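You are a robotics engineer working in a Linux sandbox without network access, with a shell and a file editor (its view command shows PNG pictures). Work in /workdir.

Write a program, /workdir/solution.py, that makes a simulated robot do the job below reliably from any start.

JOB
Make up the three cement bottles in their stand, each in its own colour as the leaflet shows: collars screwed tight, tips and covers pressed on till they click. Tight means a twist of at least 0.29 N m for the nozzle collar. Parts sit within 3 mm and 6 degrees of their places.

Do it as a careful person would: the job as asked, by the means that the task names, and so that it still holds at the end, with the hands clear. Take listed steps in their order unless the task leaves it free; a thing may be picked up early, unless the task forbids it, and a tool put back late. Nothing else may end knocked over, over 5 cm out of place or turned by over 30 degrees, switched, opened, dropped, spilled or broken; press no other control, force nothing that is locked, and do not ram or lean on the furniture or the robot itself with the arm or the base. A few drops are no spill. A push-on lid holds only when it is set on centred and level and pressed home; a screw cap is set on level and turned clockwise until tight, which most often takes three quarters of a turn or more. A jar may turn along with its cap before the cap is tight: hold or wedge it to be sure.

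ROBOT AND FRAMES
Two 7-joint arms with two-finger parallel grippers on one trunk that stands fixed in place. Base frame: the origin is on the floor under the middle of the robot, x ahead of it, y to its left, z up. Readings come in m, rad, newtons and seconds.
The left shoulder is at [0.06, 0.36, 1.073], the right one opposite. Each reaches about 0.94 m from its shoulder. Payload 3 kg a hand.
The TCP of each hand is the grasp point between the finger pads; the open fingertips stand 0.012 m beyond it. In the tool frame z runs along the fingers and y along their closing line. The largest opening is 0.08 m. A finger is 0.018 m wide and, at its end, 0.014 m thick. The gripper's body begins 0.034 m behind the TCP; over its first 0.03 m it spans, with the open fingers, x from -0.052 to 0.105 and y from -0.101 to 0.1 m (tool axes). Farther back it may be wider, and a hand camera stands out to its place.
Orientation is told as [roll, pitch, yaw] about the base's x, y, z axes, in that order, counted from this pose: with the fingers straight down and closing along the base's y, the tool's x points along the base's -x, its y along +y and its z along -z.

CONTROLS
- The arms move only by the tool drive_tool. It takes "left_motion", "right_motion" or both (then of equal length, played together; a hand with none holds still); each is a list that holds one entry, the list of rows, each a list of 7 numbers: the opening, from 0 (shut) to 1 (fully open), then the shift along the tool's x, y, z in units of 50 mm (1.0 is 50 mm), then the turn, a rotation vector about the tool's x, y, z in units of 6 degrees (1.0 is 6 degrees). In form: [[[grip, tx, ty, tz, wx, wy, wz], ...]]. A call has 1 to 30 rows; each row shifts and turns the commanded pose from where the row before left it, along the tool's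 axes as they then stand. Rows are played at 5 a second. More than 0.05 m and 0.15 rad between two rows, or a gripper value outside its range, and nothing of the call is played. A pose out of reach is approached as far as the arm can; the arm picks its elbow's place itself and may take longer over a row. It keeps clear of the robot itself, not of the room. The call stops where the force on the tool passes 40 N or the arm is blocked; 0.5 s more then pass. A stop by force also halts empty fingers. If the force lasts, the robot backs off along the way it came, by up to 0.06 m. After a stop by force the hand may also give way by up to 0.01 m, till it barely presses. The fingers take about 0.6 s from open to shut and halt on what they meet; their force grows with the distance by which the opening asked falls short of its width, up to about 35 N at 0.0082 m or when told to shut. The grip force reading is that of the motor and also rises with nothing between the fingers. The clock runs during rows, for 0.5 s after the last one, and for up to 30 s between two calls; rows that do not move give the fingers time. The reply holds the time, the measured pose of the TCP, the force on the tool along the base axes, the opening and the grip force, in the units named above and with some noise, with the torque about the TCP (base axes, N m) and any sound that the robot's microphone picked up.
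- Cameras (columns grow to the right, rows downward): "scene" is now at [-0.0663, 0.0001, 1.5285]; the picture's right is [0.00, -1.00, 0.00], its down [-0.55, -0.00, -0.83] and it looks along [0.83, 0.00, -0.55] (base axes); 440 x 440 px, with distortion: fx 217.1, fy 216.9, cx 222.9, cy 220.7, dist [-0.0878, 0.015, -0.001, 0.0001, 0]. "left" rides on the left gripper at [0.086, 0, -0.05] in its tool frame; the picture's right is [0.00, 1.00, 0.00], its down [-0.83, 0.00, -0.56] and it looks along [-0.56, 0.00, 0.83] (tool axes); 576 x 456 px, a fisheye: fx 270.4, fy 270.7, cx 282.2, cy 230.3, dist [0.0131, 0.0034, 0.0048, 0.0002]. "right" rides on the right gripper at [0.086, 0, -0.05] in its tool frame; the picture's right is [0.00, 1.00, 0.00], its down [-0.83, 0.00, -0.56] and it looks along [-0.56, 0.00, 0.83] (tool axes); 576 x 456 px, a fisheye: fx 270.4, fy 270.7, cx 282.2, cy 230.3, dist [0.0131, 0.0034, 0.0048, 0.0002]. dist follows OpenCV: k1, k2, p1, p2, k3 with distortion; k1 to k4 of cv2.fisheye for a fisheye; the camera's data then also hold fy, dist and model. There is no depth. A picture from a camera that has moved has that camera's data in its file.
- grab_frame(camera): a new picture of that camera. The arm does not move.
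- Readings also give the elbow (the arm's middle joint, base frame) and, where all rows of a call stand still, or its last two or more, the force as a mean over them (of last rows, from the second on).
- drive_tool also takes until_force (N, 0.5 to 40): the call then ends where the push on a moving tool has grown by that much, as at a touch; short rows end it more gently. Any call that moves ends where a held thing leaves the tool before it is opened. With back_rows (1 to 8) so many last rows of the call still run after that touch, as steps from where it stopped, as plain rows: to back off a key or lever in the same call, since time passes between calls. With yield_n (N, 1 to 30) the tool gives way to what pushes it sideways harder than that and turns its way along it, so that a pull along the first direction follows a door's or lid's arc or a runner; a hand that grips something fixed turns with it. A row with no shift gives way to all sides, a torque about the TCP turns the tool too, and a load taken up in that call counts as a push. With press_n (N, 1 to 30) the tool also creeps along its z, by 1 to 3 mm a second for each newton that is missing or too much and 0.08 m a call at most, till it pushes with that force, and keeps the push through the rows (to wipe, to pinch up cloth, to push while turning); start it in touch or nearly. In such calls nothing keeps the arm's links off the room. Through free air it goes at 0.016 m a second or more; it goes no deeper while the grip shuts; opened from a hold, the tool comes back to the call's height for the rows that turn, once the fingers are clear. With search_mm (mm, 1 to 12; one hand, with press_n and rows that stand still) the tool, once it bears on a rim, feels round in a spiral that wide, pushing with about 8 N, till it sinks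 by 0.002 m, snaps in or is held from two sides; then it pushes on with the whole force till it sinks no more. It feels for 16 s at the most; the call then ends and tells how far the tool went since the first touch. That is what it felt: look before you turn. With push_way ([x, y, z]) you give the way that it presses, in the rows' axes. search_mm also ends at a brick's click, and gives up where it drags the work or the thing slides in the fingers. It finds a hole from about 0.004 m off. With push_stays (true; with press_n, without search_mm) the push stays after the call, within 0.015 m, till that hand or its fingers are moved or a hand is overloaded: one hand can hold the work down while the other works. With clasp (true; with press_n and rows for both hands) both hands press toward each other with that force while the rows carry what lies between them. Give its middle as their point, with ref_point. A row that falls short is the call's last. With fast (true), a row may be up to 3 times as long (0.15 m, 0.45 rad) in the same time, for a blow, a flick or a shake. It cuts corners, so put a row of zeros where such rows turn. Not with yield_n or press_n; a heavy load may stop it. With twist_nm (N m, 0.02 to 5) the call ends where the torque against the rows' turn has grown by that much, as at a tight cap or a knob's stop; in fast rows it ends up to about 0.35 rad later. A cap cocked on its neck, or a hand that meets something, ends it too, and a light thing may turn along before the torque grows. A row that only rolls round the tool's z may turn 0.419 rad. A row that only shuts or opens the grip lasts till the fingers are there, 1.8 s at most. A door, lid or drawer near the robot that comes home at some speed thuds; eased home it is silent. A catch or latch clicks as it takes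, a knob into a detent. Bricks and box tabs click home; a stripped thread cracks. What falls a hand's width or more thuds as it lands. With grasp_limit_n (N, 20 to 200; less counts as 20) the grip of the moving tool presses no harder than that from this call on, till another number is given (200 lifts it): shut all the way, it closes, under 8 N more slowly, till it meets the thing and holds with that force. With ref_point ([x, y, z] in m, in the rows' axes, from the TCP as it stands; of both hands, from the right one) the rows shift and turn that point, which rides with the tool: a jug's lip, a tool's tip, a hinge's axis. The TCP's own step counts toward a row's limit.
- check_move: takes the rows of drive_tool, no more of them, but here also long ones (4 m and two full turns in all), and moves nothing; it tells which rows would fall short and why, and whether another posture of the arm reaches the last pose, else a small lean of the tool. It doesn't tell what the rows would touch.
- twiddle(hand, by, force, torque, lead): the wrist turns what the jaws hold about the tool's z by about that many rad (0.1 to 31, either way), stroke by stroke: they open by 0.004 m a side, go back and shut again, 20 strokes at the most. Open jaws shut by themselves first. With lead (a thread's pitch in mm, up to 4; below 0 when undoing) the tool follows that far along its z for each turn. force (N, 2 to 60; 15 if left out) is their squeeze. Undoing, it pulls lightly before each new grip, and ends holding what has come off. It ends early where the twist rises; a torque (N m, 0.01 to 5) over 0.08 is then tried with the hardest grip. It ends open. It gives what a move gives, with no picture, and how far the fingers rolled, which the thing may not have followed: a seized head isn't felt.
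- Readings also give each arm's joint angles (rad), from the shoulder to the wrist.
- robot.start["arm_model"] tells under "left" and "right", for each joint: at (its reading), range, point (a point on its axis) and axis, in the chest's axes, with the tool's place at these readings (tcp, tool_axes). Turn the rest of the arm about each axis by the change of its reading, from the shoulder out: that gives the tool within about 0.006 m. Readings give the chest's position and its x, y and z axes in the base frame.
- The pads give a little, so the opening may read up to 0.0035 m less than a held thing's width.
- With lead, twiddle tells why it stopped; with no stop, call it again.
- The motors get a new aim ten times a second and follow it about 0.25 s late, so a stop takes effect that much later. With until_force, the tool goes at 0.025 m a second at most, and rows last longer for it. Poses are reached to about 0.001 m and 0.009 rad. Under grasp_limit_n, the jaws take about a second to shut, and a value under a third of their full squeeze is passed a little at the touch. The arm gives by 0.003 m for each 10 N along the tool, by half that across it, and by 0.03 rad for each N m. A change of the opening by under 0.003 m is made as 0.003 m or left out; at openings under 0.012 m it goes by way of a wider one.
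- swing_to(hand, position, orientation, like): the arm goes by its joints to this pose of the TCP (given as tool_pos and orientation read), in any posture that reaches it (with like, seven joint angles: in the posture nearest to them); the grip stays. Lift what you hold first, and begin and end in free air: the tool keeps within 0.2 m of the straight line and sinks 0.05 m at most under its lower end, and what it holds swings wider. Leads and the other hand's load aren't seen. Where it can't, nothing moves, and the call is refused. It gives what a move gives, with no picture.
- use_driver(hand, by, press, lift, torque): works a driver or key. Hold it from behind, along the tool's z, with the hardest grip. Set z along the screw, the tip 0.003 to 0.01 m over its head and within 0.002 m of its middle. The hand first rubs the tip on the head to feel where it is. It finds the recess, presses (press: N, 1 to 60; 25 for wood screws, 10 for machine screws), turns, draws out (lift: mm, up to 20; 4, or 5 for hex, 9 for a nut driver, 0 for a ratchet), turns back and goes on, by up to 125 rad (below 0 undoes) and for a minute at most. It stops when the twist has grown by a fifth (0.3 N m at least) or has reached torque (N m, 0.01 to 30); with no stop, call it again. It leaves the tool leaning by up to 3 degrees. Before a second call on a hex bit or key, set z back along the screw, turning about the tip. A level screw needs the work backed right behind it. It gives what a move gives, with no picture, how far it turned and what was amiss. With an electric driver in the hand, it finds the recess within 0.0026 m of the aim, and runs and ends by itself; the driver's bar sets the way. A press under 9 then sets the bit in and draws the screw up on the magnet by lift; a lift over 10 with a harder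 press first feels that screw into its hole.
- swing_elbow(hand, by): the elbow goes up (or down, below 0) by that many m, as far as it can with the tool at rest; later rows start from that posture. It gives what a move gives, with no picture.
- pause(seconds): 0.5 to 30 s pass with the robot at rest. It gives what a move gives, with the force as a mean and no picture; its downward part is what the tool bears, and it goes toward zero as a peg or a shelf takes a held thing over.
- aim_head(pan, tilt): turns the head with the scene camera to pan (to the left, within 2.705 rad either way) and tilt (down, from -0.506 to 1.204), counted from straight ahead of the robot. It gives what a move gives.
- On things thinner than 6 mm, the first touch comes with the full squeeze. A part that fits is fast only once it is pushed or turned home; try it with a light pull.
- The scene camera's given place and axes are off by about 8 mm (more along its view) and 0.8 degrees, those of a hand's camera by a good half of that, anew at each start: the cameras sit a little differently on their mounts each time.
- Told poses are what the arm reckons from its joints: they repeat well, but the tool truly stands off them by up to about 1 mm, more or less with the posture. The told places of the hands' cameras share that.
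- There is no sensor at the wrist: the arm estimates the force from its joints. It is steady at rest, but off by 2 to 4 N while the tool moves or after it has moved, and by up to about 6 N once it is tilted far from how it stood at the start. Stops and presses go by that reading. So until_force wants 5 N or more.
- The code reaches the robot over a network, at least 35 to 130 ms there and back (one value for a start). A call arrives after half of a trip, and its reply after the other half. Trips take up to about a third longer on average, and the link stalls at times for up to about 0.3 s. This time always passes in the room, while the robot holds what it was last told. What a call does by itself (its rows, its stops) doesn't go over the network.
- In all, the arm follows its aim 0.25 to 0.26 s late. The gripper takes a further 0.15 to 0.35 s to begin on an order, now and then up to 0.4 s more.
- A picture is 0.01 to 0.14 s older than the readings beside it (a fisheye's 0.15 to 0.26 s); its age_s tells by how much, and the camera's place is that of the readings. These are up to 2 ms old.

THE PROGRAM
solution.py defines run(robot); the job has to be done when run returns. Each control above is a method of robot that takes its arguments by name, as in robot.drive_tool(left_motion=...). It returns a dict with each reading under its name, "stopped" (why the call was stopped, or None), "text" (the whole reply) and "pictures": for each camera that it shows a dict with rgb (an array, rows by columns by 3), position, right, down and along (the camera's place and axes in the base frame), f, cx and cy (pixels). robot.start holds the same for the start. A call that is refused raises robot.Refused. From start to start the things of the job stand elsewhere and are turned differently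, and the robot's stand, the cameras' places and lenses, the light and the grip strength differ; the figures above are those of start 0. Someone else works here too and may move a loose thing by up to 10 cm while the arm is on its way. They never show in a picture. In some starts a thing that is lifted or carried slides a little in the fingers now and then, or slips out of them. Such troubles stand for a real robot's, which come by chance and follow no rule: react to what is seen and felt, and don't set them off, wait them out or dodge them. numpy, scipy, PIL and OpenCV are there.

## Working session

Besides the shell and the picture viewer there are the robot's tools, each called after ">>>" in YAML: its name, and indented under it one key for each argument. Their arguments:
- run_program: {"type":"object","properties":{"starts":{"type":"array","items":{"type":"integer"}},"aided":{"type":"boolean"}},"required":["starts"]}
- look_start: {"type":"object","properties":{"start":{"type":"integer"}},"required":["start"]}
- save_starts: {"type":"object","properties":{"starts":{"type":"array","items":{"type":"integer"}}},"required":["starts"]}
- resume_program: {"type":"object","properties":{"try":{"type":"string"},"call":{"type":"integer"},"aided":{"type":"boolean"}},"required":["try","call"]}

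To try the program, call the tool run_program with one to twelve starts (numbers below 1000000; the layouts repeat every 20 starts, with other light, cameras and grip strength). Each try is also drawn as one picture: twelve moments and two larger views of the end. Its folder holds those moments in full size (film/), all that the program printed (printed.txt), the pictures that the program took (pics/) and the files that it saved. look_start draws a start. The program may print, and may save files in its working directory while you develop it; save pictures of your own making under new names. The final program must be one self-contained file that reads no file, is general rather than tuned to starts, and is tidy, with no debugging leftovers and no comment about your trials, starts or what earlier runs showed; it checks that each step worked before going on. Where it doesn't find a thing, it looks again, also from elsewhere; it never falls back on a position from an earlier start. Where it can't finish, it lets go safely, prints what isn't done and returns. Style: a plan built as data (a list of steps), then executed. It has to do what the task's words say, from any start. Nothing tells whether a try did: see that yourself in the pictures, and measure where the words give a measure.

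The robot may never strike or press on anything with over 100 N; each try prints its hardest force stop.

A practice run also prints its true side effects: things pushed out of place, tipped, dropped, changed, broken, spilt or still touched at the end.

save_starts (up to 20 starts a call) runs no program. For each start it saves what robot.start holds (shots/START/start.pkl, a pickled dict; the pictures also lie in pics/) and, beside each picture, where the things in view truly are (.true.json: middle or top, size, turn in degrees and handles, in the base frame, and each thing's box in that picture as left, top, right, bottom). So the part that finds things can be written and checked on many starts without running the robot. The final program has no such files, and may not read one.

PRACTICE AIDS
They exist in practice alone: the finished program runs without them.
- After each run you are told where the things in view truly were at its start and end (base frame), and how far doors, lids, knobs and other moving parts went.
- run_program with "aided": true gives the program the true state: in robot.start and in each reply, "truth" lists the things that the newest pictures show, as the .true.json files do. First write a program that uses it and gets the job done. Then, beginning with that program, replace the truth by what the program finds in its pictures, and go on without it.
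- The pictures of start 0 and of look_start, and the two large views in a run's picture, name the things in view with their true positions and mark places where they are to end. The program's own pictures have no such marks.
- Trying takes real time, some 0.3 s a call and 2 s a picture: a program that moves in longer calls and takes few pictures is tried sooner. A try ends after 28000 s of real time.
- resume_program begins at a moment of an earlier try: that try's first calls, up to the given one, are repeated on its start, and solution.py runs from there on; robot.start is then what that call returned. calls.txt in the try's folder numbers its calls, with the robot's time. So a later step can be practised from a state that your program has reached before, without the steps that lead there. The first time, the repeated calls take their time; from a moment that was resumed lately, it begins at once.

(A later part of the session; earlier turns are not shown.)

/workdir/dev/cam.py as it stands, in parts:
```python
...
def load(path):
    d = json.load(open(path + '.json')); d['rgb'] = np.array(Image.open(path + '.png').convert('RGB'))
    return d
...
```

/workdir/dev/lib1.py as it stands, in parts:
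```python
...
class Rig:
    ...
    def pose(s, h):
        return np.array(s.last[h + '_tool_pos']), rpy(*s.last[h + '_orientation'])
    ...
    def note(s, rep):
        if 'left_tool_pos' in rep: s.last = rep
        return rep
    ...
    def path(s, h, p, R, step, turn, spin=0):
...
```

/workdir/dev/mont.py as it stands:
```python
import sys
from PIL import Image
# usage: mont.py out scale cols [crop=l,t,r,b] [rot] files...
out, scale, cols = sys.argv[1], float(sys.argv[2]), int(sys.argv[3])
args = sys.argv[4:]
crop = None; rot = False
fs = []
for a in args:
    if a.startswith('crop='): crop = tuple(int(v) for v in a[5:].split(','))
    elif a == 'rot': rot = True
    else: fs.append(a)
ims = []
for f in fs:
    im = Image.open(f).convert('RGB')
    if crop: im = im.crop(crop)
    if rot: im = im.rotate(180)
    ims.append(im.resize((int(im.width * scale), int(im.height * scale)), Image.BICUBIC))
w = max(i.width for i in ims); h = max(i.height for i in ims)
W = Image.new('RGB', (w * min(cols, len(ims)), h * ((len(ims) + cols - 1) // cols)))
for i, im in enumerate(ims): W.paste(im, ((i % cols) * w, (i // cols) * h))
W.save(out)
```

```bash
cd /workdir; cat > dev/kin.py <<'EOF'
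import numpy as np, pickle
from scipy.spatial.transform import Rotation as Rot
R0 = np.diag([-1.0, 1.0, -1.0])
def ori(yaw, tilt=0.0): return Rot.from_euler('xyz', [0, tilt, yaw]).as_matrix() @ R0
class Chain:
    def __init__(s, start, h):
        m = start['arm_model'][h]
        C = np.array(start['chest axes']).T; o = np.array(start['chest position'])
        s.at = np.array(m['at']); s.lo, s.hi = np.array(m['range']).T
        s.pt = np.array(m['point']) @ C.T + o; s.ax = np.array(m['axis']) @ C.T
        s.ax /= np.linalg.norm(s.ax, axis=1)[:, None]
        s.tcp = C @ m['tcp'] + o; s.R = C @ np.array(m['tool_axes']).T
    def fk(s, q):
        R = np.eye(3); t = np.zeros(3); P = []; A = []
        for i in range(7):
            P.append(R @ s.pt[i] + t); A.append(R @ s.ax[i])
            Q = Rot.from_rotvec(s.ax[i] * (q[i] - s.at[i])).as_matrix()
            t = t + R @ (s.pt[i] - Q @ s.pt[i]); R = R @ Q
        return R @ s.tcp + t, R @ s.R, np.array(P), np.array(A)
    def jac(s, q):
        p, R, P, A = s.fk(q)
        return np.vstack([np.cross(A, p - P).T, A.T])
    def ik(s, p, R, q):
        q = np.array(q, float)
        for i in range(150):
            a, B, P, A = s.fk(q)
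            e = np.r_[p - a, 0.3 * Rot.from_matrix(R @ B.T).as_rotvec()]
            if np.linalg.norm(e) < 1e-4: return q
            J = np.vstack([np.cross(A, a - P).T, 0.3 * A.T])
            d = J.T @ np.linalg.solve(J @ J.T + 1e-4 * np.eye(6), e)
            q = np.clip(q + d * min(1, 0.3 / np.abs(d).max()), s.lo + 0.03, s.hi - 0.03)
        return None
EOF
cat > /tmp/t.py <<'EOF'
import sys; sys.path.insert(0,'/workdir/dev')
from kin import *
np.set_printoptions(precision=2,suppress=True,linewidth=200)
st=pickle.load(open('/workdir/shots/0/start.pkl','rb'))
c=Chain(st,'right')
rng=np.random.default_rng(0)
for y in (0.13,-0.02):
    print('y',y); S=[]
    for k in range(120):
        q=c.ik(np.array([0.748,y,0.782]),ori(np.pi,np.radians(83)),rng.uniform(c.lo,c.hi))
        if q is None or q[1]<0: continue
        p,R,P,A=c.fk(q); S.append((q[4],q,P[3],P[4],A[5]))
    S.sort(key=lambda x:x[0])
    for s in S[::max(1,len(S)//12)]: print(s[1],'elbow',s[2],'wrist',s[3],'ax6',s[4])
EOF
python3 /tmp/t.py; python3 dev/mont.py /tmp/a.png 1 2 runs/013_start0/film/05*.png runs/013_start0/film/11*.png
```

```text
y 0.13
[ 0.21  1.5   0.87  1.15 -2.83  1.2  -0.98] elbow [ 0.36 -0.23  1.04] wrist [0.55 0.06 0.86] ax6 [-0.1  -0.56 -0.82]
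[ 0.21  1.5   0.87  1.15 -2.83  1.2  -0.98] elbow [ 0.36 -0.23  1.04] wrist [0.55 0.06 0.86] ax6 [-0.1  -0.56 -0.82]
[ 0.21  1.5   0.87  1.15 -2.83  1.2  -0.98] elbow [ 0.36 -0.23  1.04] wrist [0.55 0.06 0.86] ax6 [-0.1  -0.56 -0.82]
[ 0.23  1.48  0.84  1.15 -2.81  1.2  -0.97] elbow [ 0.36 -0.23  1.05] wrist [0.55 0.06 0.86] ax6 [-0.1  -0.57 -0.82]
[ 0.28  1.43  0.74  1.14 -2.72  1.17 -0.91] elbow [ 0.35 -0.22  1.06] wrist [0.55 0.06 0.86] ax6 [-0.1  -0.61 -0.79]
[ 0.34  1.39  0.64  1.14 -2.64  1.15 -0.87] elbow [ 0.35 -0.21  1.07] wrist [0.55 0.06 0.86] ax6 [-0.09 -0.65 -0.76]
[ 0.42  1.33  0.5   1.12 -2.52  1.1  -0.81] elbow [ 0.34 -0.19  1.08] wrist [0.55 0.07 0.87] ax6 [-0.09 -0.69 -0.72]
[ 0.44  1.33  0.47  1.12 -2.5   1.09 -0.79] elbow [ 0.34 -0.19  1.08] wrist [0.55 0.07 0.87] ax6 [-0.09 -0.7  -0.71]
[ 0.81  1.28 -0.14  1.07 -2.05  0.85 -0.61] elbow [ 0.29 -0.13  1.09] wrist [0.55 0.08 0.88] ax6 [-0.07 -0.82 -0.57]
[ 0.93  1.31 -0.35  1.06 -1.88  0.76 -0.57] elbow [ 0.28 -0.12  1.08] wrist [0.55 0.08 0.88] ax6 [-0.07 -0.84 -0.54]
[ 1.    1.35 -0.49  1.05 -1.76  0.69 -0.55] elbow [ 0.27 -0.11  1.07] wrist [0.55 0.08 0.88] ax6 [-0.06 -0.85 -0.52]
[ 1.02  1.35 -0.52  1.05 -1.74  0.68 -0.55] elbow [ 0.26 -0.11  1.07] wrist [0.55 0.08 0.88] ax6 [-0.06 -0.85 -0.52]
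[ 1.11  1.42 -0.71  1.04 -1.56  0.58 -0.54] elbow [ 0.25 -0.1   1.06] wrist [0.55 0.08 0.88] ax6 [-0.06 -0.86 -0.51]
[ 1.16  1.47 -0.82  1.04 -1.45  0.53 -0.55] elbow [ 0.24 -0.09  1.05] wrist [0.55 0.08 0.88] ax6 [-0.06 -0.85 -0.52]
[ 1.25  1.58 -1.05  1.06 -1.17  0.41 -0.59] elbow [ 0.23 -0.08  1.03] wrist [0.55 0.08 0.88] ax6 [-0.07 -0.83 -0.55]
[ 1.29  1.66 -1.18  1.08 -0.97  0.34 -0.65] elbow [ 0.22 -0.08  1.01] wrist [0.55 0.08 0.88] ax6 [-0.07 -0.8  -0.6 ]
[ 1.31  1.7  -1.23  1.09 -0.88  0.31 -0.69] elbow [ 0.21 -0.08  1.01] wrist [0.55 0.07 0.87] ax6 [-0.08 -0.77 -0.63]
y -0.02
[-0.02  1.18  0.67  1.64 -2.83  1.23 -0.71] elbow [ 0.38 -0.32  1.13] wrist [ 0.55 -0.08  0.87] ax6 [-0.08 -0.76 -0.65]
[-0.02  1.18  0.67  1.64 -2.83  1.23 -0.71] elbow [ 0.38 -0.32  1.13] wrist [ 0.55 -0.08  0.87] ax6 [-0.08 -0.76 -0.65]
[-0.02  1.18  0.67  1.64 -2.83  1.23 -0.71] elbow [ 0.38 -0.32  1.13] wrist [ 0.55 -0.08  0.87] ax6 [-0.08 -0.76 -0.65]
[-0.02  1.18  0.67  1.64 -2.83  1.23 -0.71] elbow [ 0.38 -0.32  1.13] wrist [ 0.55 -0.08  0.87] ax6 [-0.08 -0.76 -0.65]
[-0.02  1.18  0.67  1.64 -2.83  1.23 -0.71] elbow [ 0.38 -0.32  1.13] wrist [ 0.55 -0.08  0.87] ax6 [-0.08 -0.76 -0.65]
[-0.02  1.18  0.67  1.64 -2.83  1.23 -0.71] elbow [ 0.38 -0.32  1.13] wrist [ 0.55 -0.08  0.87] ax6 [-0.08 -0.76 -0.65]
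[-0.02  1.18  0.67  1.64 -2.83  1.23 -0.71] elbow [ 0.38 -0.32  1.13] wrist [ 0.55 -0.08  0.87] ax6 [-0.08 -0.76 -0.65]
[-0.02  1.18  0.67  1.64 -2.83  1.23 -0.71] elbow [ 0.38 -0.32  1.13] wrist [ 0.55 -0.08  0.87] ax6 [-0.08 -0.76 -0.65]
[-0.02  1.18  0.67  1.64 -2.83  1.23 -0.71] elbow [ 0.38 -0.32  1.13] wrist [ 0.55 -0.08  0.87] ax6 [-0.08 -0.76 -0.65]
[ 0.01  1.16  0.63  1.64 -2.8   1.22 -0.68] elbow [ 0.38 -0.31  1.14] wrist [ 0.55 -0.08  0.88] ax6 [-0.08 -0.78 -0.63]
[ 0.05  1.13  0.59  1.63 -2.77  1.2  -0.66] elbow [ 0.37 -0.3   1.14] wrist [ 0.55 -0.07  0.88] ax6 [-0.07 -0.79 -0.61]
[ 0.1   1.11  0.53  1.63 -2.74  1.19 -0.62] elbow [ 0.37 -0.29  1.15] wrist [ 0.55 -0.07  0.88] ax6 [-0.07 -0.81 -0.58]
[ 0.24  1.05  0.37  1.62 -2.64  1.13 -0.52] elbow [ 0.36 -0.26  1.16] wrist [ 0.55 -0.06  0.88] ax6 [-0.06 -0.87 -0.5 ]
[ 0.55  1.    0.02  1.59 -2.47  1.   -0.35] elbow [ 0.32 -0.2   1.17] wrist [ 0.55 -0.05  0.89] ax6 [-0.04 -0.94 -0.34]
[ 0.56  1.    0.    1.59 -2.46  1.   -0.34] elbow [ 0.32 -0.19  1.17] wrist [ 0.55 -0.05  0.89] ax6 [-0.04 -0.94 -0.33]
[ 0.76  1.03 -0.23  1.57 -2.35  0.9  -0.24] elbow [ 0.3  -0.16  1.17] wrist [ 0.55 -0.04  0.89] ax6 [-0.03 -0.97 -0.23]
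[ 1.08  1.17 -0.64  1.52 -2.16  0.68 -0.05] elbow [ 0.25 -0.1   1.14] wrist [ 0.55 -0.02  0.89] ax6 [-0.01 -1.   -0.05]
[ 1.19  1.27 -0.8   1.5  -2.06  0.57  0.02] elbow [ 0.23 -0.09  1.11] wrist [ 0.55 -0.02  0.89] ax6 [ 0.   -1.    0.02]
[ 1.21  1.29 -0.84  1.5  -2.05  0.55  0.04] elbow [ 0.23 -0.08  1.11] wrist [ 0.55 -0.02  0.89] ax6 [ 0.   -1.    0.04]
[ 1.42  1.7  -1.29  1.43 -1.73  0.18  0.24] elbow [ 0.18 -0.06  1.01] wrist [0.55 0.   0.89] ax6 [ 0.03 -0.97  0.24]
[ 1.42  1.7  -1.29  1.43 -1.73  0.18  0.24] elbow [ 0.18 -0.06  1.01] wrist [0.55 0.   0.89] ax6 [ 0.03 -0.97  0.24]
[ 1.42  1.7  -1.29  1.43 -1.73  0.18  0.24] elbow [ 0.18 -0.06  1.01] wrist [0.55 0.   0.89] ax6 [ 0.03 -0.97  0.24]
[ 1.42  1.7  -1.29  1.43 -1.73  0.18  0.24] elbow [ 0.18 -0.06  1.01] wrist [0.55 0.   0.89] ax6 [ 0.03 -0.97  0.24]
```

View /tmp/a.png

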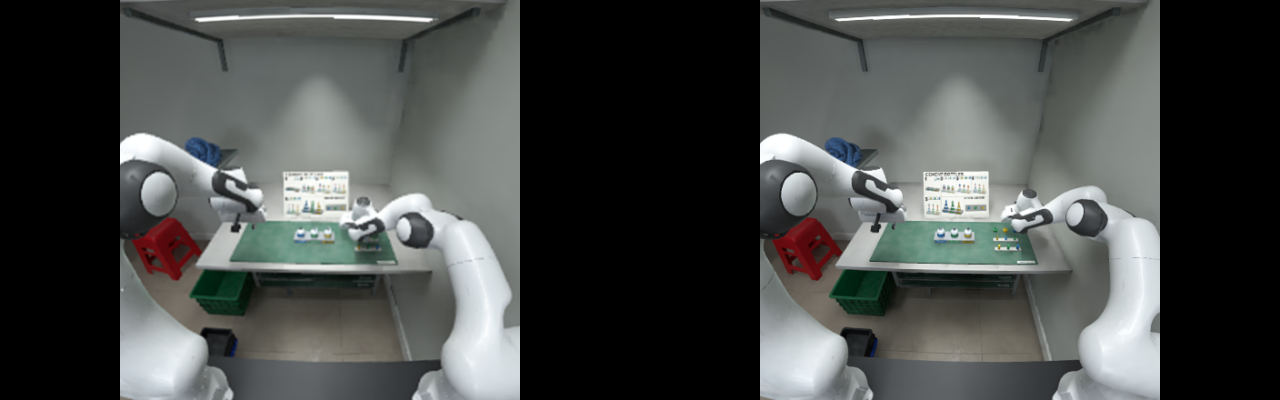

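```bash
cd /workdir; ls; ls dev runs; cat dev/lib1.py; cat dev/cam.py; cat dev/kin.py; cat dev/mont.py
```

```text
dev
pics
runs
shots
solution.py
start0
dev:
cam.py
kin.py
lib0.py
lib1.py
mont.py

runs:
002_start0
003_start0
004_start0
005_start0
006_start0
007_start0
008_start0
009_start0
010_start1
011_start0
012_start1
013_start0
014_start0
015_start0
import numpy as np, pickle
from scipy.spatial.transform import Rotation as Rot
R0 = np.diag([-1.0, 1.0, -1.0])
def rpy(r, p, y):
    return Rot.from_euler('xyz', [r, p, y]).as_matrix() @ R0
def ori(yaw, tilt=0.0):
    return rpy(0, tilt, yaw)
class Rig:
    def __init__(s, robot, verbose=False):
        s.r = robot; s.last = robot.start; s.v = verbose
        s.grip = {h: (0.0 if robot.start[h + '_gripper_force'] > 10 else min(1.0, robot.start[h + '_width'] / 0.08)) for h in ('left', 'right')}
        s.cmd = {h: s.pose(h) for h in s.grip}
    def pose(s, h):
        return np.array(s.last[h + '_tool_pos']), rpy(*s.last[h + '_orientation'])
    def F(s, h): return np.array(s.last[h + '_contact_force'])
    def note(s, rep):
        if 'left_tool_pos' in rep: s.last = rep
        return rep
    def sync(s, h): s.cmd[h] = s.pose(h)
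    def path(s, h, p, R, step, turn, spin=0):
        p0, Ra = s.cmd[h]
        # split into a roll about the tool z and the rest
        rel = Ra.T @ R
        roll = np.arctan2(rel[1, 0] - rel[0, 1], rel[0, 0] + rel[1, 1])
        swing = Rot.from_matrix(rel @ Rot.from_rotvec([0, 0, -roll]).as_matrix()).as_rotvec()
        q7 = s.last[h + '_joint angles'][6]; sg = 1 if h == 'right' else -1
        roll = min((roll + 2 * np.pi * k for k in (-1, 0, 1)), key=lambda r: abs(q7 + sg * r + 0.785))
        n = max(1, int(np.ceil(max(np.linalg.norm(p - p0) / step, np.hypot(np.linalg.norm(swing), roll) / turn))))
        return [(p0 + (p - p0) * t, Ra @ Rot.from_rotvec(swing * t).as_matrix() @ Rot.from_rotvec([0, 0, roll * t]).as_matrix()) for t in np.arange(1, n + 1) / n]
    def play(s, h, poses, **kw):
        for i in range(0, len(poses), 30):
            rows = []; p0, Ra = s.cmd[h]
            for p, R in poses[i:i + 30]:
                rows.append([float(v) for v in [s.grip[h], *(Ra.T @ (p - p0) / 0.05), *(np.degrees(Rot.from_matrix(Ra.T @ R).as_rotvec()) / 6)]])
                p0, Ra = p, R
            rep = s.note(s.r.drive_tool(**{h + '_motion': [rows]}, **kw))
            s.cmd[h] = (p0, Ra)
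            if rep['stopped']:
                q, Q = s.pose(h)
                if 'measured one' in rep['stopped']: s.sync(h)
                else:
                    d = p0 - poses[0][0]
                    if np.linalg.norm(d) > 1e-6:
                        d /= np.linalg.norm(d); s.cmd[h] = (p0 + d * ((q - p0) @ d), Ra)
                    else: s.sync(h)
                break
        return rep
    def go(s, h, p, R=None, step=0.04, turn=0.13, **kw):
        p = np.array(p, float)
        R = s.cmd[h][1] if R is None else R
        rep = s.play(h, s.path(h, p, R, step, turn), **kw)
        q, Q = s.pose(h)
        if s.v or rep['stopped'] and not kw or np.linalg.norm(q - p) > 0.003 and not kw: print('go', h, p.round(4), 'err', ((q - p) * 1000).round(1), np.degrees(Rot.from_matrix(Q @ R.T).as_rotvec()).round(1), (rep['stopped'] or '')[:90], 'F', rep[h + '_contact_force'])
        return rep
    def hold(s, h, g, n=1, **kw):
        s.grip[h] = g
        return s.note(s.r.drive_tool(**{h + '_motion': [[[g, 0, 0, 0, 0, 0, 0]] * n]}, **kw))
    def near(s, p, r=0.03, cam='right', pat=''):
        rep = s.r.grab_frame(camera=cam)
        return [t for t in rep['truth'] if np.linalg.norm(np.array(t['centre'])[:2] - np.array(p)[:2]) < r and 'board' not in t['name'] and pat in t['name']]
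    def tell(s, tag, h, p=None, r=0.03, pat=''):
        rep = s.last
        L = [l for l in rep['text'].split('\n') if not l.startswith(('left', 'right', 'chest', 'head', 'time_s'))]
        T = s.near(s.pose(h)[0] if p is None else p, r, h, pat)
        print(tag, rep[h + '_tool_pos'], 'F', rep[h + '_contact_force'], 'w', rep[h + '_width'], '|', '; '.join(f"{t['name'][:8]} {t['centre']} t{t['tilt']}" for t in T), '>>' * bool(L), *[l[:70] for l in L])
        return T
import numpy as np, json, cv2
from PIL import Image
def load(path):
    d = json.load(open(path + '.json')); d['rgb'] = np.array(Image.open(path + '.png').convert('RGB'))
    return d
def proj(d, P):
    R = np.array([d['right'], d['down'], d['along']]); q = (np.asarray(P, float) - d['position']) @ R.T
    r = np.hypot(q[..., 0], q[..., 1]) + 1e-12; th = np.arctan2(r, q[..., 2]); k = d['dist']
    td = th * (1 + k[0] * th**2 + k[1] * th**4 + k[2] * th**6 + k[3] * th**8)
    return np.stack([d['cx'] + d['f'] * td * q[..., 0] / r, d['cy'] + d['fy'] * td * q[..., 1] / r], -1)
def plane(d, o, u, v, nu, nv):
    a, b = np.meshgrid(np.arange(nu) - nu / 2, np.arange(nv) - nv / 2)
    P = np.array(o) + a[..., None] * np.array(u) + b[..., None] * np.array(v)
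    px = proj(d, P).astype(np.float32)
    return cv2.remap(d['rgb'], px[..., 0], px[..., 1], cv2.INTER_CUBIC)
import numpy as np, pickle
from scipy.spatial.transform import Rotation as Rot
R0 = np.diag([-1.0, 1.0, -1.0])
def ori(yaw, tilt=0.0): return Rot.from_euler('xyz', [0, tilt, yaw]).as_matrix() @ R0
class Chain:
    def __init__(s, start, h):
        m = start['arm_model'][h]
        C = np.array(start['chest axes']).T; o = np.array(start['chest position'])
        s.at = np.array(m['at']); s.lo, s.hi = np.array(m['range']).T
        s.pt = np.array(m['point']) @ C.T + o; s.ax = np.array(m['axis']) @ C.T
        s.ax /= np.linalg.norm(s.ax, axis=1)[:, None]
        s.tcp = C @ m['tcp'] + o; s.R = C @ np.array(m['tool_axes']).T
    def fk(s, q):
        R = np.eye(3); t = np.zeros(3); P = []; A = []
        for i in range(7):
            P.append(R @ s.pt[i] + t); A.append(R @ s.ax[i])
            Q = Rot.from_rotvec(s.ax[i] * (q[i] - s.at[i])).as_matrix()
            t = t + R @ (s.pt[i] - Q @ s.pt[i]); R = R @ Q
        return R @ s.tcp + t, R @ s.R, np.array(P), np.array(A)
    def jac(s, q):
        p, R, P, A = s.fk(q)
        return np.vstack([np.cross(A, p - P).T, A.T])
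    def ik(s, p, R, q):
        q = np.array(q, float)
        for i in range(150):
            a, B, P, A = s.fk(q)
            e = np.r_[p - a, 0.3 * Rot.from_matrix(R @ B.T).as_rotvec()]
            if np.linalg.norm(e) < 1e-4: return q
            J = np.vstack([np.cross(A, a - P).T, 0.3 * A.T])
            d = J.T @ np.linalg.solve(J @ J.T + 1e-4 * np.eye(6), e)
            q = np.clip(q + d * min(1, 0.3 / np.abs(d).max()), s.lo + 0.03, s.hi - 0.03)
        return None
import sys
from PIL import Image
# usage: mont.py out scale cols [crop=l,t,r,b] [rot] files...
out, scale, cols = sys.argv[1], float(sys.argv[2]), int(sys.argv[3])
args = sys.argv[4:]
crop = None; rot = False
fs = []
for a in args:
    if a.startswith('crop='): crop = tuple(int(v) for v in a[5:].split(','))
    elif a == 'rot': rot = True
    else: fs.append(a)
ims = []
for f in fs:
    im = Image.open(f).convert('RGB')
    if crop: im = im.crop(crop)
    if rot: im = im.rotate(180)
    ims.append(im.resize((int(im.width * scale), int(im.height * scale)), Image.BICUBIC))
w = max(i.width for i in ims); h = max(i.height for i in ims)
W = Image.new('RGB', (w * min(cols, len(ims)), h * ((len(ims) + cols - 1) // cols)))
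for i, im in enumerate(ims): W.paste(im, ((i % cols) * w, (i // cols) * h))
W.save(out)
```

View /workdir/start0/pics/000_scene.png

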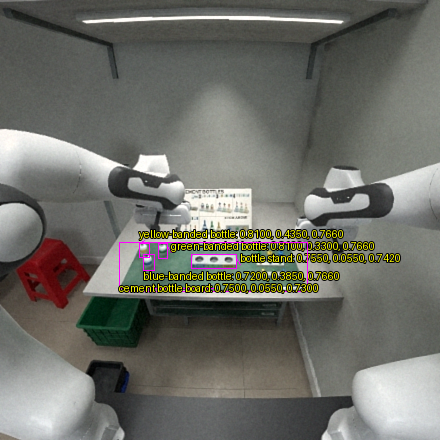

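```bash
cd /workdir; ls runs/003_start0/pics | head -50; cat runs/003_start0/calls.txt | head -60; python3 dev/mont.py /tmp/m.png 1 2 rot start0/pics/000_left.png start0/pics/000_right.png; cat solution.py | sed -n '70,200p'
```

```text
000_left.json
000_left.png
000_right.json
000_right.png
000_scene.json
000_scene.png
008_left.json
008_left.png
013_left.json
013_left.png
022_left.json
022_left.png
027_left.json
027_left.png
036_left.json
036_left.png
040_left.json
040_left.png
047_right.json
047_right.png
051_right.json
051_right.png
054_right.json
054_right.png
1 2.2 s drive_tool
2 3.5 s drive_tool
3 5.2 s drive_tool
4 6.3 s drive_tool
5 8.5 s drive_tool
6 9.4 s drive_tool
7 9.5 s grab_frame
8 11.8 s drive_tool
9 12.9 s drive_tool
10 14.1 s drive_tool
11 14.1 s grab_frame
12 17.2 s drive_tool
13 19.3 s drive_tool
14 20.9 s drive_tool
15 22.1 s drive_tool
16 24.0 s drive_tool
17 25.1 s drive_tool
18 25.2 s grab_frame
19 27.5 s drive_tool
20 28.4 s drive_tool
21 29.5 s drive_tool
22 29.6 s grab_frame
23 31.7 s drive_tool
24 33.2 s drive_tool
25 34.9 s drive_tool
26 36.0 s drive_tool
27 39.1 s drive_tool
28 40.0 s drive_tool
29 40.0 s grab_frame
30 42.4 s drive_tool
31 43.6 s drive_tool
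32 44.9 s drive_tool
33 44.9 s grab_frame
34 47.7 s drive_tool
35 50.5 s drive_tool
36 51.8 s drive_tool
37 53.5 s drive_tool
38 53.5 s grab_frame
39 54.7 s drive_tool
40 56.4 s drive_tool
41 57.1 s drive_tool
42 57.2 s grab_frame
43 58.8 s drive_tool
44 58.9 s grab_frame
    g.go(h, p, ori(0))
    for v in ([0.0004,0,0], [-0.0014,0,0], [0.0034,0,0], [-0.00686,0,0], [0,0.0026,0], [0,0,-0.0024], [0.00686, 0, 0.0188], [-0.00686, 0, -0.0188], [0.002,0,0.0188], [-0.002,0,-0.0188]):
        a, R = g.pose(h)
        for i in range(3): g.note(robot.drive_tool(right_motion=[[[1, *v, 0, 0, 0]] * 30]))
        print(v, (R.T @ (g.pose(h)[0] - a) / 90 / 0.05).round(5))
```

View /tmp/m.png

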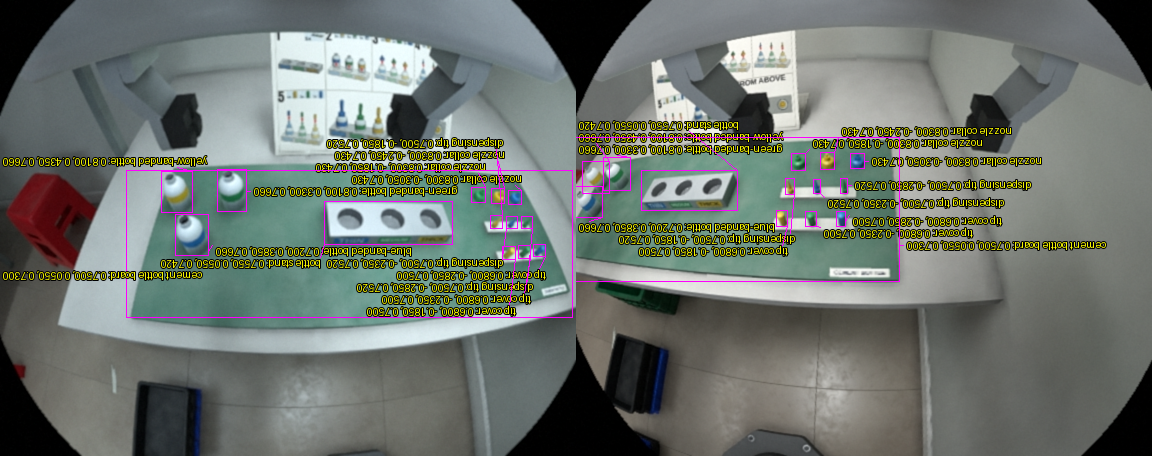

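```bash
cd /workdir; python3 - <<'E'
import json,glob,pickle,numpy as np
for s in range(20):
    L={}
    for f in glob.glob(f'shots/{s}/pics/*.true.json'):
        d=json.load(open(f))
        it=d if isinstance(d,list) else d.get('things',d)
        for t in it:
            if isinstance(t,dict): L[(t['name'],tuple(t.get('centre',t.get('middle',[]))))]=t
    st=pickle.load(open(f'shots/{s}/start.pkl','rb'))
    print(s, len(L), [ (k[0][:6],k[1],v.get('yaw')) for k,v in sorted(L.items()) if 'stand' in k[0] or 'blue' in k[0]], st['left_tool_pos'], st['right_tool_pos'], st['chest position'])
E
ls shots/0 shots/0/pics; cat shots/0/pics/000_left.true.json | head -50
```

```text
0 14 [('blue-b', (0.72, 0.385, 0.766), -90.0), ('bottle', (0.755, 0.055, 0.742), -90.0)] [0.5901, 0.2249, 1.056] [0.5137, -0.3292, 1.0493] [0.0, -0.0001, 1.0729]
1 14 [('blue-b', (0.72, 0.385, 0.766), -90.0), ('bottle', (0.755, 0.055, 0.742), -90.0)] [0.6544, 0.1579, 1.0045] [0.5342, -0.2921, 1.0717] [0.0, -0.0, 1.073]
2 14 [('blue-b', (0.72, 0.385, 0.766), -90.0), ('bottle', (0.755, 0.055, 0.742), -90.0)] [0.6338, 0.1986, 1.0383] [0.6229, -0.2598, 1.0264] [0.0, -0.0002, 1.0731]
3 14 [('blue-b', (0.72, 0.385, 0.766), -90.0), ('bottle', (0.755, 0.055, 0.742), -90.0)] [0.5841, 0.1755, 1.055] [0.6144, -0.269, 1.0395] [-0.0001, -0.0001, 1.0728]
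4 14 [('blue-b', (0.72, 0.385, 0.766), -90.0), ('bottle', (0.755, 0.055, 0.742), -90.0)] [0.4883, 0.1766, 0.9749] [0.4763, -0.2389, 1.0386] [0.0, 0.0001, 1.073]
5 14 [('blue-b', (0.72, 0.385, 0.766), -90.0), ('bottle', (0.755, 0.055, 0.742), -90.0)] [0.5294, 0.1572, 1.0781] [0.561, -0.2864, 1.0071] [-0.0002, 0.0001, 1.0729]
6 14 [('blue-b', (0.72, 0.385, 0.766), -90.0), ('bottle', (0.755, 0.055, 0.742), -90.0)] [0.489, 0.222, 1.0341] [0.5523, -0.2515, 1.0372] [0.0001, 0.0001, 1.0731]
7 15 [('blue-b', (0.72, 0.385, 0.766), -90.0), ('bottle', (0.755, 0.055, 0.742), -90.0)] [0.6731, 0.1851, 1.0206] [0.5936, -0.2768, 1.0475] [0.0001, 0.0, 1.0731]
8 14 [('blue-b', (0.72, 0.385, 0.766), -90.0), ('bottle', (0.755, 0.055, 0.742), -90.0)] [0.4935, 0.1803, 0.9917] [0.5941, -0.3033, 0.9905] [-0.0001, -0.0, 1.0729]
9 14 [('blue-b', (0.72, 0.385, 0.766), -90.0), ('bottle', (0.755, 0.055, 0.742), -90.0)] [0.4949, 0.1827, 1.0149] [0.5423, -0.3131, 0.9964] [-0.0, -0.0002, 1.0731]
10 14 [('blue-b', (0.72, 0.385, 0.766), -90.0), ('bottle', (0.755, 0.055, 0.742), -90.0)] [0.4985, 0.1215, 0.9853] [0.5955, -0.3138, 1.0156] [0.0002, -0.0, 1.073]
11 14 [('blue-b', (0.72, 0.385, 0.766), -90.0), ('bottle', (0.755, 0.055, 0.742), -90.0)] [0.6384, 0.2141, 1.0522] [0.5753, -0.2801, 1.0229] [-0.0001, 0.0001, 1.073]
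12 14 [('blue-b', (0.72, 0.385, 0.766), -90.0), ('bottle', (0.755, 0.055, 0.742), -90.0)] [0.5251, 0.2373, 0.9753] [0.4904, -0.2867, 1.0417] [-0.0, 0.0001, 1.0728]
13 14 [('blue-b', (0.72, 0.385, 0.766), -90.0), ('bottle', (0.755, 0.055, 0.742), -90.0)] [0.511, 0.1764, 1.049] [0.5874, -0.2355, 0.9988] [0.0, -0.0, 1.0729]
14 14 [('blue-b', (0.72, 0.385, 0.766), -90.0), ('bottle', (0.755, 0.055, 0.742), -90.0)] [0.6176, 0.2222, 1.0698] [0.5737, -0.3159, 1.0582] [0.0, 0.0001, 1.073]
15 14 [('blue-b', (0.72, 0.385, 0.766), -90.0), ('bottle', (0.755, 0.055, 0.742), -90.0)] [0.5447, 0.1469, 1.0365] [0.5484, -0.3019, 1.0439] [-0.0, 0.0, 1.073]
16 14 [('blue-b', (0.72, 0.385, 0.766), -90.0), ('bottle', (0.755, 0.055, 0.742), -90.0)] [0.5707, 0.227, 1.0353] [0.5838, -0.3399, 1.0027] [0.0, 0.0, 1.0729]
17 14 [('blue-b', (0.72, 0.385, 0.766), -90.0), ('bottle', (0.755, 0.055, 0.742), -90.0)] [0.6173, 0.1427, 1.0054] [0.6197, -0.3247, 0.9855] [0.0, 0.0001, 1.073]
18 14 [('blue-b', (0.72, 0.385, 0.766), -90.0), ('bottle', (0.755, 0.055, 0.742), -90.0)] [0.4905, 0.1829, 1.0132] [0.5776, -0.2692, 1.0555] [-0.0001, -0.0001, 1.073]
19 14 [('blue-b', (0.72, 0.385, 0.766), -90.0), ('bottle', (0.755, 0.055, 0.742), -90.0)] [0.559, 0.2205, 1.0226] [0.5009, -0.2658, 1.0622] [0.0001, 0.0001, 1.0729]
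shots/0:
pics
start.pkl

shots/0/pics:
000_left.json
000_left.png
000_left.true.json
000_right.json
000_right.png
000_right.true.json
000_scene.json
000_scene.png
000_scene.true.json
{"time_s": 0.0, "things": [{"name": "blue-banded bottle", "centre": [0.72, 0.385, 0.766], "size": [0.042, 0.042, 0.076], "yaw": -90.0, "tilt": 0, "foot_top_z": [0.728, 0.804], "box": [367, 200, 400, 241]}, {"name": "green-banded bottle", "centre": [0.81, 0.33, 0.766], "size": [0.042, 0.042, 0.076], "yaw": -90.0, "tilt": 0, "foot_top_z": [0.728, 0.804], "box": [329, 244, 358, 286]}, {"name": "yellow-banded bottle", "centre": [0.81, 0.435, 0.766], "size": [0.042, 0.042, 0.076], "yaw": -90.0, "tilt": 0, "foot_top_z": [0.728, 0.804], "box": [383, 243, 414, 284]}, {"name": "nozzle collar", "centre": [0.83, -0.305, 0.743], "size": [0.026, 0.026, 0.03], "yaw": -90.0, "tilt": 0, "foot_top_z": [0.728, 0.758], "box": [54, 251, 67, 265]}, {"name": "dispensing tip", "centre": [0.75, -0.235, 0.752], "size": [0.012, 0.012, 0.033], "yaw": -90.0, "tilt": 0, "foot_top_z": [0.736, 0.769], "box": [58, 227, 69, 239]}, {"name": "tip cover", "centre": [0.68, -0.285, 0.75], "size": [0.013, 0.013, 0.028], "yaw": -90.0, "tilt": 0, "foot_top_z": [0.736, 0.764], "box": [30, 199, 42, 211]}, {"name": "nozzle collar", "centre": [0.83, -0.185, 0.743], "size": [0.026, 0.026, 0.03], "yaw": -90.0, "tilt": 0, "foot_top_z": [0.728, 0.758], "box": [90, 253, 104, 268]}, {"name": "dispensing tip", "centre": [0.75, -0.285, 0.752], "size": [0.012, 0.012, 0.033], "yaw": -90.0, "tilt": 0, "foot_top_z": [0.736, 0.769], "box": [43, 227, 54, 239]}, {"name": "tip cover", "centre": [0.68, -0.235, 0.75], "size": [0.013, 0.013, 0.028], "yaw": -90.0, "tilt": 0, "foot_top_z": [0.736, 0.764], "box": [45, 197, 57, 210]}, {"name": "nozzle collar",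 "centre": [0.83, -0.245, 0.743], "size": [0.026, 0.026, 0.03], "yaw": -90.0, "tilt": 0, "foot_top_z": [0.728, 0.758], "box": [71, 252, 84, 267]}, {"name": "dispensing tip", "centre": [0.75, -0.185, 0.752], "size": [0.012, 0.012, 0.033], "yaw": -90.0, "tilt": 0, "foot_top_z": [0.736, 0.769], "box": [73, 227, 85, 240]}, {"name": "tip cover", "centre": [0.68, -0.185, 0.75], "size": [0.013, 0.013, 0.028], "yaw": -90.0, "tilt": 0, "foot_top_z": [0.736, 0.764], "box": [60, 196, 73, 209]}, {"name": "bottle stand", "centre": [0.755, 0.055, 0.742], "size": [0.224, 0.068, 0.028], "yaw": -90.0, "tilt": 0, "foot_top_z": [0.728, 0.756], "box": [123, 211, 251, 254]}, {"name": "cement bottle board", "centre": [0.75, 0.055, 0.73], "size": [0.86, 0.33, 0.021], "yaw": -90.0, "tilt": 0, "foot_top_z": [0.72, 0.741], "box": [3, 138, 449, 285]}]}
```

```bash
cd /workdir; cat dev/lib1.py > solution.py; cat >> solution.py <<'E'
def run(robot):
    g = Rig(robot); h = 'right'
    for v in ([0,0,0.0004/0.10472], [0,0,0.0014/0.10472], [0,0,-0.0026/0.10472], [0,0,0.00004/0.10472], [0.0014/0.10472,0,0], [-0.0014/0.10472,0,0], [0,0.0006/0.10472,0], [0,0,0.00114/0.10472]):
        a, R = g.pose(h)
        for i in range(3): g.note(robot.drive_tool(right_motion=[[[1, 0,0,0, *v]] * 30]))
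        print(np.round(np.array(v)*0.10472,5), (Rot.from_matrix(R.T @ g.pose(h)[1]).as_rotvec() / 90).round(5))
    print(robot.check_move(right_motion=[[[1,0,0,0.5,0,0,0]]]))
E
```

```text
(no output)
```

>>> run_program:
  starts: [0]
  aided: true

```text
start 0: the program ran to its end; ended at 157 s after 25 calls; force stops 0; side effects: none; picture: runs/016_start0/film.png
truly, at the start (base frame, m): blue-banded bottle middle [0.72, 0.385, 0.766], turned -90.0 degrees; green-banded bottle middle [0.81, 0.33, 0.766], turned -90.0 degrees; yellow-banded bottle middle [0.81, 0.435, 0.766], turned -90.0 degrees; nozzle collar middle [0.83, -0.305, 0.743], turned -90.0 degrees; dispensing tip middle [0.75, -0.235, 0.752], turned -90.0 degrees; tip cover middle [0.68, -0.285, 0.75], turned -90.0 degrees; nozzle collar middle [0.83, -0.185, 0.743], turned -90.0 degrees; dispensing tip middle [0.75, -0.285, 0.752], turned -90.0 degrees; tip cover middle [0.68, -0.235, 0.75], turned -90.0 degrees; nozzle collar middle [0.83, -0.245, 0.743], turned -90.0 degrees; dispensing tip middle [0.75, -0.185, 0.752], turned -90.0 degrees; tip cover middle [0.68, -0.185, 0.75], turned -90.0 degrees; bottle stand middle [0.755, 0.055, 0.742], turned -90.0 degrees; cement bottle board middle [0.75, 0.055, 0.73], turned -90.0 degrees
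truly, at the end (base frame, m): blue-banded bottle middle [0.72, 0.385, 0.766], turned -90.0 degrees; green-banded bottle middle [0.81, 0.33, 0.766], turned -90.0 degrees; yellow-banded bottle middle [0.81, 0.435, 0.766], turned -90.0 degrees; nozzle collar middle [0.83, -0.305, 0.743], turned -90.0 degrees; dispensing tip middle [0.75, -0.235, 0.752], turned -90.0 degrees; tip cover middle [0.68, -0.285, 0.75], turned -90.0 degrees; nozzle collar middle [0.83, -0.185, 0.743], turned -90.0 degrees; dispensing tip middle [0.75, -0.285, 0.752], turned -90.0 degrees; tip cover middle [0.68, -0.235, 0.75], turned -90.0 degrees; nozzle collar middle [0.83, -0.245, 0.743], turned -90.0 degrees; dispensing tip middle [0.75, -0.185, 0.752], turned -90.0 degrees; tip cover middle [0.68, -0.185, 0.75], turned -90.0 degrees; bottle stand middle [0.755, 0.055, 0.742], turned -90.0 degrees; cement bottle board middle [0.75, 0.055, 0.73], turned -90.0 degrees
0014] [-0.00e+00  2.00e-05  1.46e-03]
[ 0.      0.     -0.0026] [ 1.00e-05  2.00e-05 -2.63e-03]
[0.e+00 0.e+00 4.e-05] [0. 0. 0.]
[0.0014 0.     0.    ] [ 1.36e-03 -8.00e-05 -1.00e-05]
[-0.0014  0.      0.    ] [-1.36e-03  9.00e-05  1.00e-05]
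[0.     0.0006 0.    ] [-4.0e-05  4.7e-04  0.0e+00]
[0.      0.      0.00114] [1.00e-05 2.00e-05 1.24e-03]
{'stopped': None, 'text': 'every row is in reach', 'every row is in reach': '', 'truth': [{'name': 'blue-banded bottle', 'centre': [0.72, 0.385, 0.766], 'size': [0.042, 0.042, 0.076], 'yaw': -90.0, 'tilt': 0, 'foot_top_z': [0.728, 0.804]}, {'name': 'green-banded bottle', 'centre': [0.81, 0.33, 0.766], 'size': [0.042, 0.042, 0.076], 'yaw': -90.0, 'tilt': 0, 'foot_top_z': [0.728, 0.804]}, {'name': 'yellow-banded bottle', 'centre': [0.81, 0.435, 0.766], 'size': [0.042, 0.042, 0.076], 'yaw': -90.0, 'tilt': 0, 'foot_top_z': [0.728, 0.804]}, {'name': 'nozzle collar', 'centre': [0.83, -0.305, 0.743], 'size': [0.026, 0.026, 0.03], 'yaw': -90.0, 'tilt': 0, 'foot_top_z': [0.728, 0.758]}, {'name': 'dispensing tip', 'centre': [0.75, -0.235, 0.752], 'size': [0.012, 0.012, 0.033], 'yaw': -90.0, 'tilt': 0, 'foot_top_z': [0.736, 0.769]}, {'name': 'tip cover', 'centre': [0.68, -0.285, 0.75], 'size': [0.013, 0.013, 0.028], 'yaw': -90.0, 'tilt': 0, 'foot_top_z': [0.736, 0.764]}, {'name': 'nozzle collar', 'centre': [0.83, -0.185, 0.743], 'size': [0.026, 0.026, 0.03], 'yaw': -90.0, 'tilt': 0, 'foot_top_z': [0.728, 0.758]}, {'name': 'dispensing tip', 'centre': [0.75, -0.285, 0.752], 'size': [0.012, 0.012, 0.033], 'yaw': -90.0, 'tilt': 0, 'foot_top_z': [0.736, 0.769]}, {'name': 'tip cover', 'centre': [0.68, -0.235, 0.75], 'size': [0.013, 0.013, 0.028], 'yaw': -90.0, 'tilt': 0, 'foot_top_z': [0.736, 0.764]}, {'name': 'nozzle collar', 'centre': [0.83, -0.245, 0.743], 'size': [0.026, 0.026, 0.03], 'yaw': -90.0, 'tilt': 0, 'foot_top_z': [0.728, 0.758]}, {'name': 'dispensing tip', 'centre': [0.75, -0.185, 0.752], 'size': [0.012, 0.012, 0.033], 'yaw': -90.0, 'tilt': 0, 'foot_top_z': [0.736, 0.769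]}, {'name': 'tip cover', 'centre': [0.68, -0.185, 0.75], 'size': [0.013, 0.013, 0.028], 'yaw': -90.0, 'tilt': 0, 'foot_top_z': [0.736, 0.764]}, {'name': 'bottle stand', 'centre': [0.755, 0.055, 0.742], 'size': [0.224, 0.068, 0.028], 'yaw': -90.0, 'tilt': 0, 'foot_top_z': [0.728, 0.756]}, {'name': 'cement bottle board', 'centre': [0.75, 0.055, 0.73], 'size': [0.86, 0.33, 0.021], 'yaw': -90.0, 'tilt': 0, 'foot_top_z': [0.72, 0.741]}], 'pictures': {}}
```

```bash
cd /workdir; head -c 700 runs/016_start0/printed.txt; ls runs/016_start0; head -5 runs/016_start0/calls.txt
```

```text
[0.     0.     0.0004] [0.      0.      0.00029]
[0.     0.     0.0014] [-0.00e+00  2.00e-05  1.46e-03]
[ 0.      0.     -0.0026] [ 1.00e-05  2.00e-05 -2.63e-03]
[0.e+00 0.e+00 4.e-05] [0. 0. 0.]
[0.0014 0.     0.    ] [ 1.36e-03 -8.00e-05 -1.00e-05]
[-0.0014  0.      0.    ] [-1.36e-03  9.00e-05  1.00e-05]
[0.     0.0006 0.    ] [-4.0e-05  4.7e-04  0.0e+00]
[0.      0.      0.00114] [1.00e-05 2.00e-05 1.24e-03]
{'stopped': None, 'text': 'every row is in reach', 'every row is in reach': '', 'truth': [{'name': 'blue-banded bottle', 'centre': [0.72, 0.385, 0.766], 'size': [0.042, 0.042, 0.076], 'yaw': -90.0, 'tilt': 0, 'foot_top_z': [0.728, 0.804]}, {'name': 'green-banded bottle', 'centre': [0calls.txt
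film
film.png
pics
printed.txt
solution.py
1 6.6 s drive_tool
2 13.2 s drive_tool
3 19.7 s drive_tool
4 26.2 s drive_tool
5 32.8 s drive_tool
```

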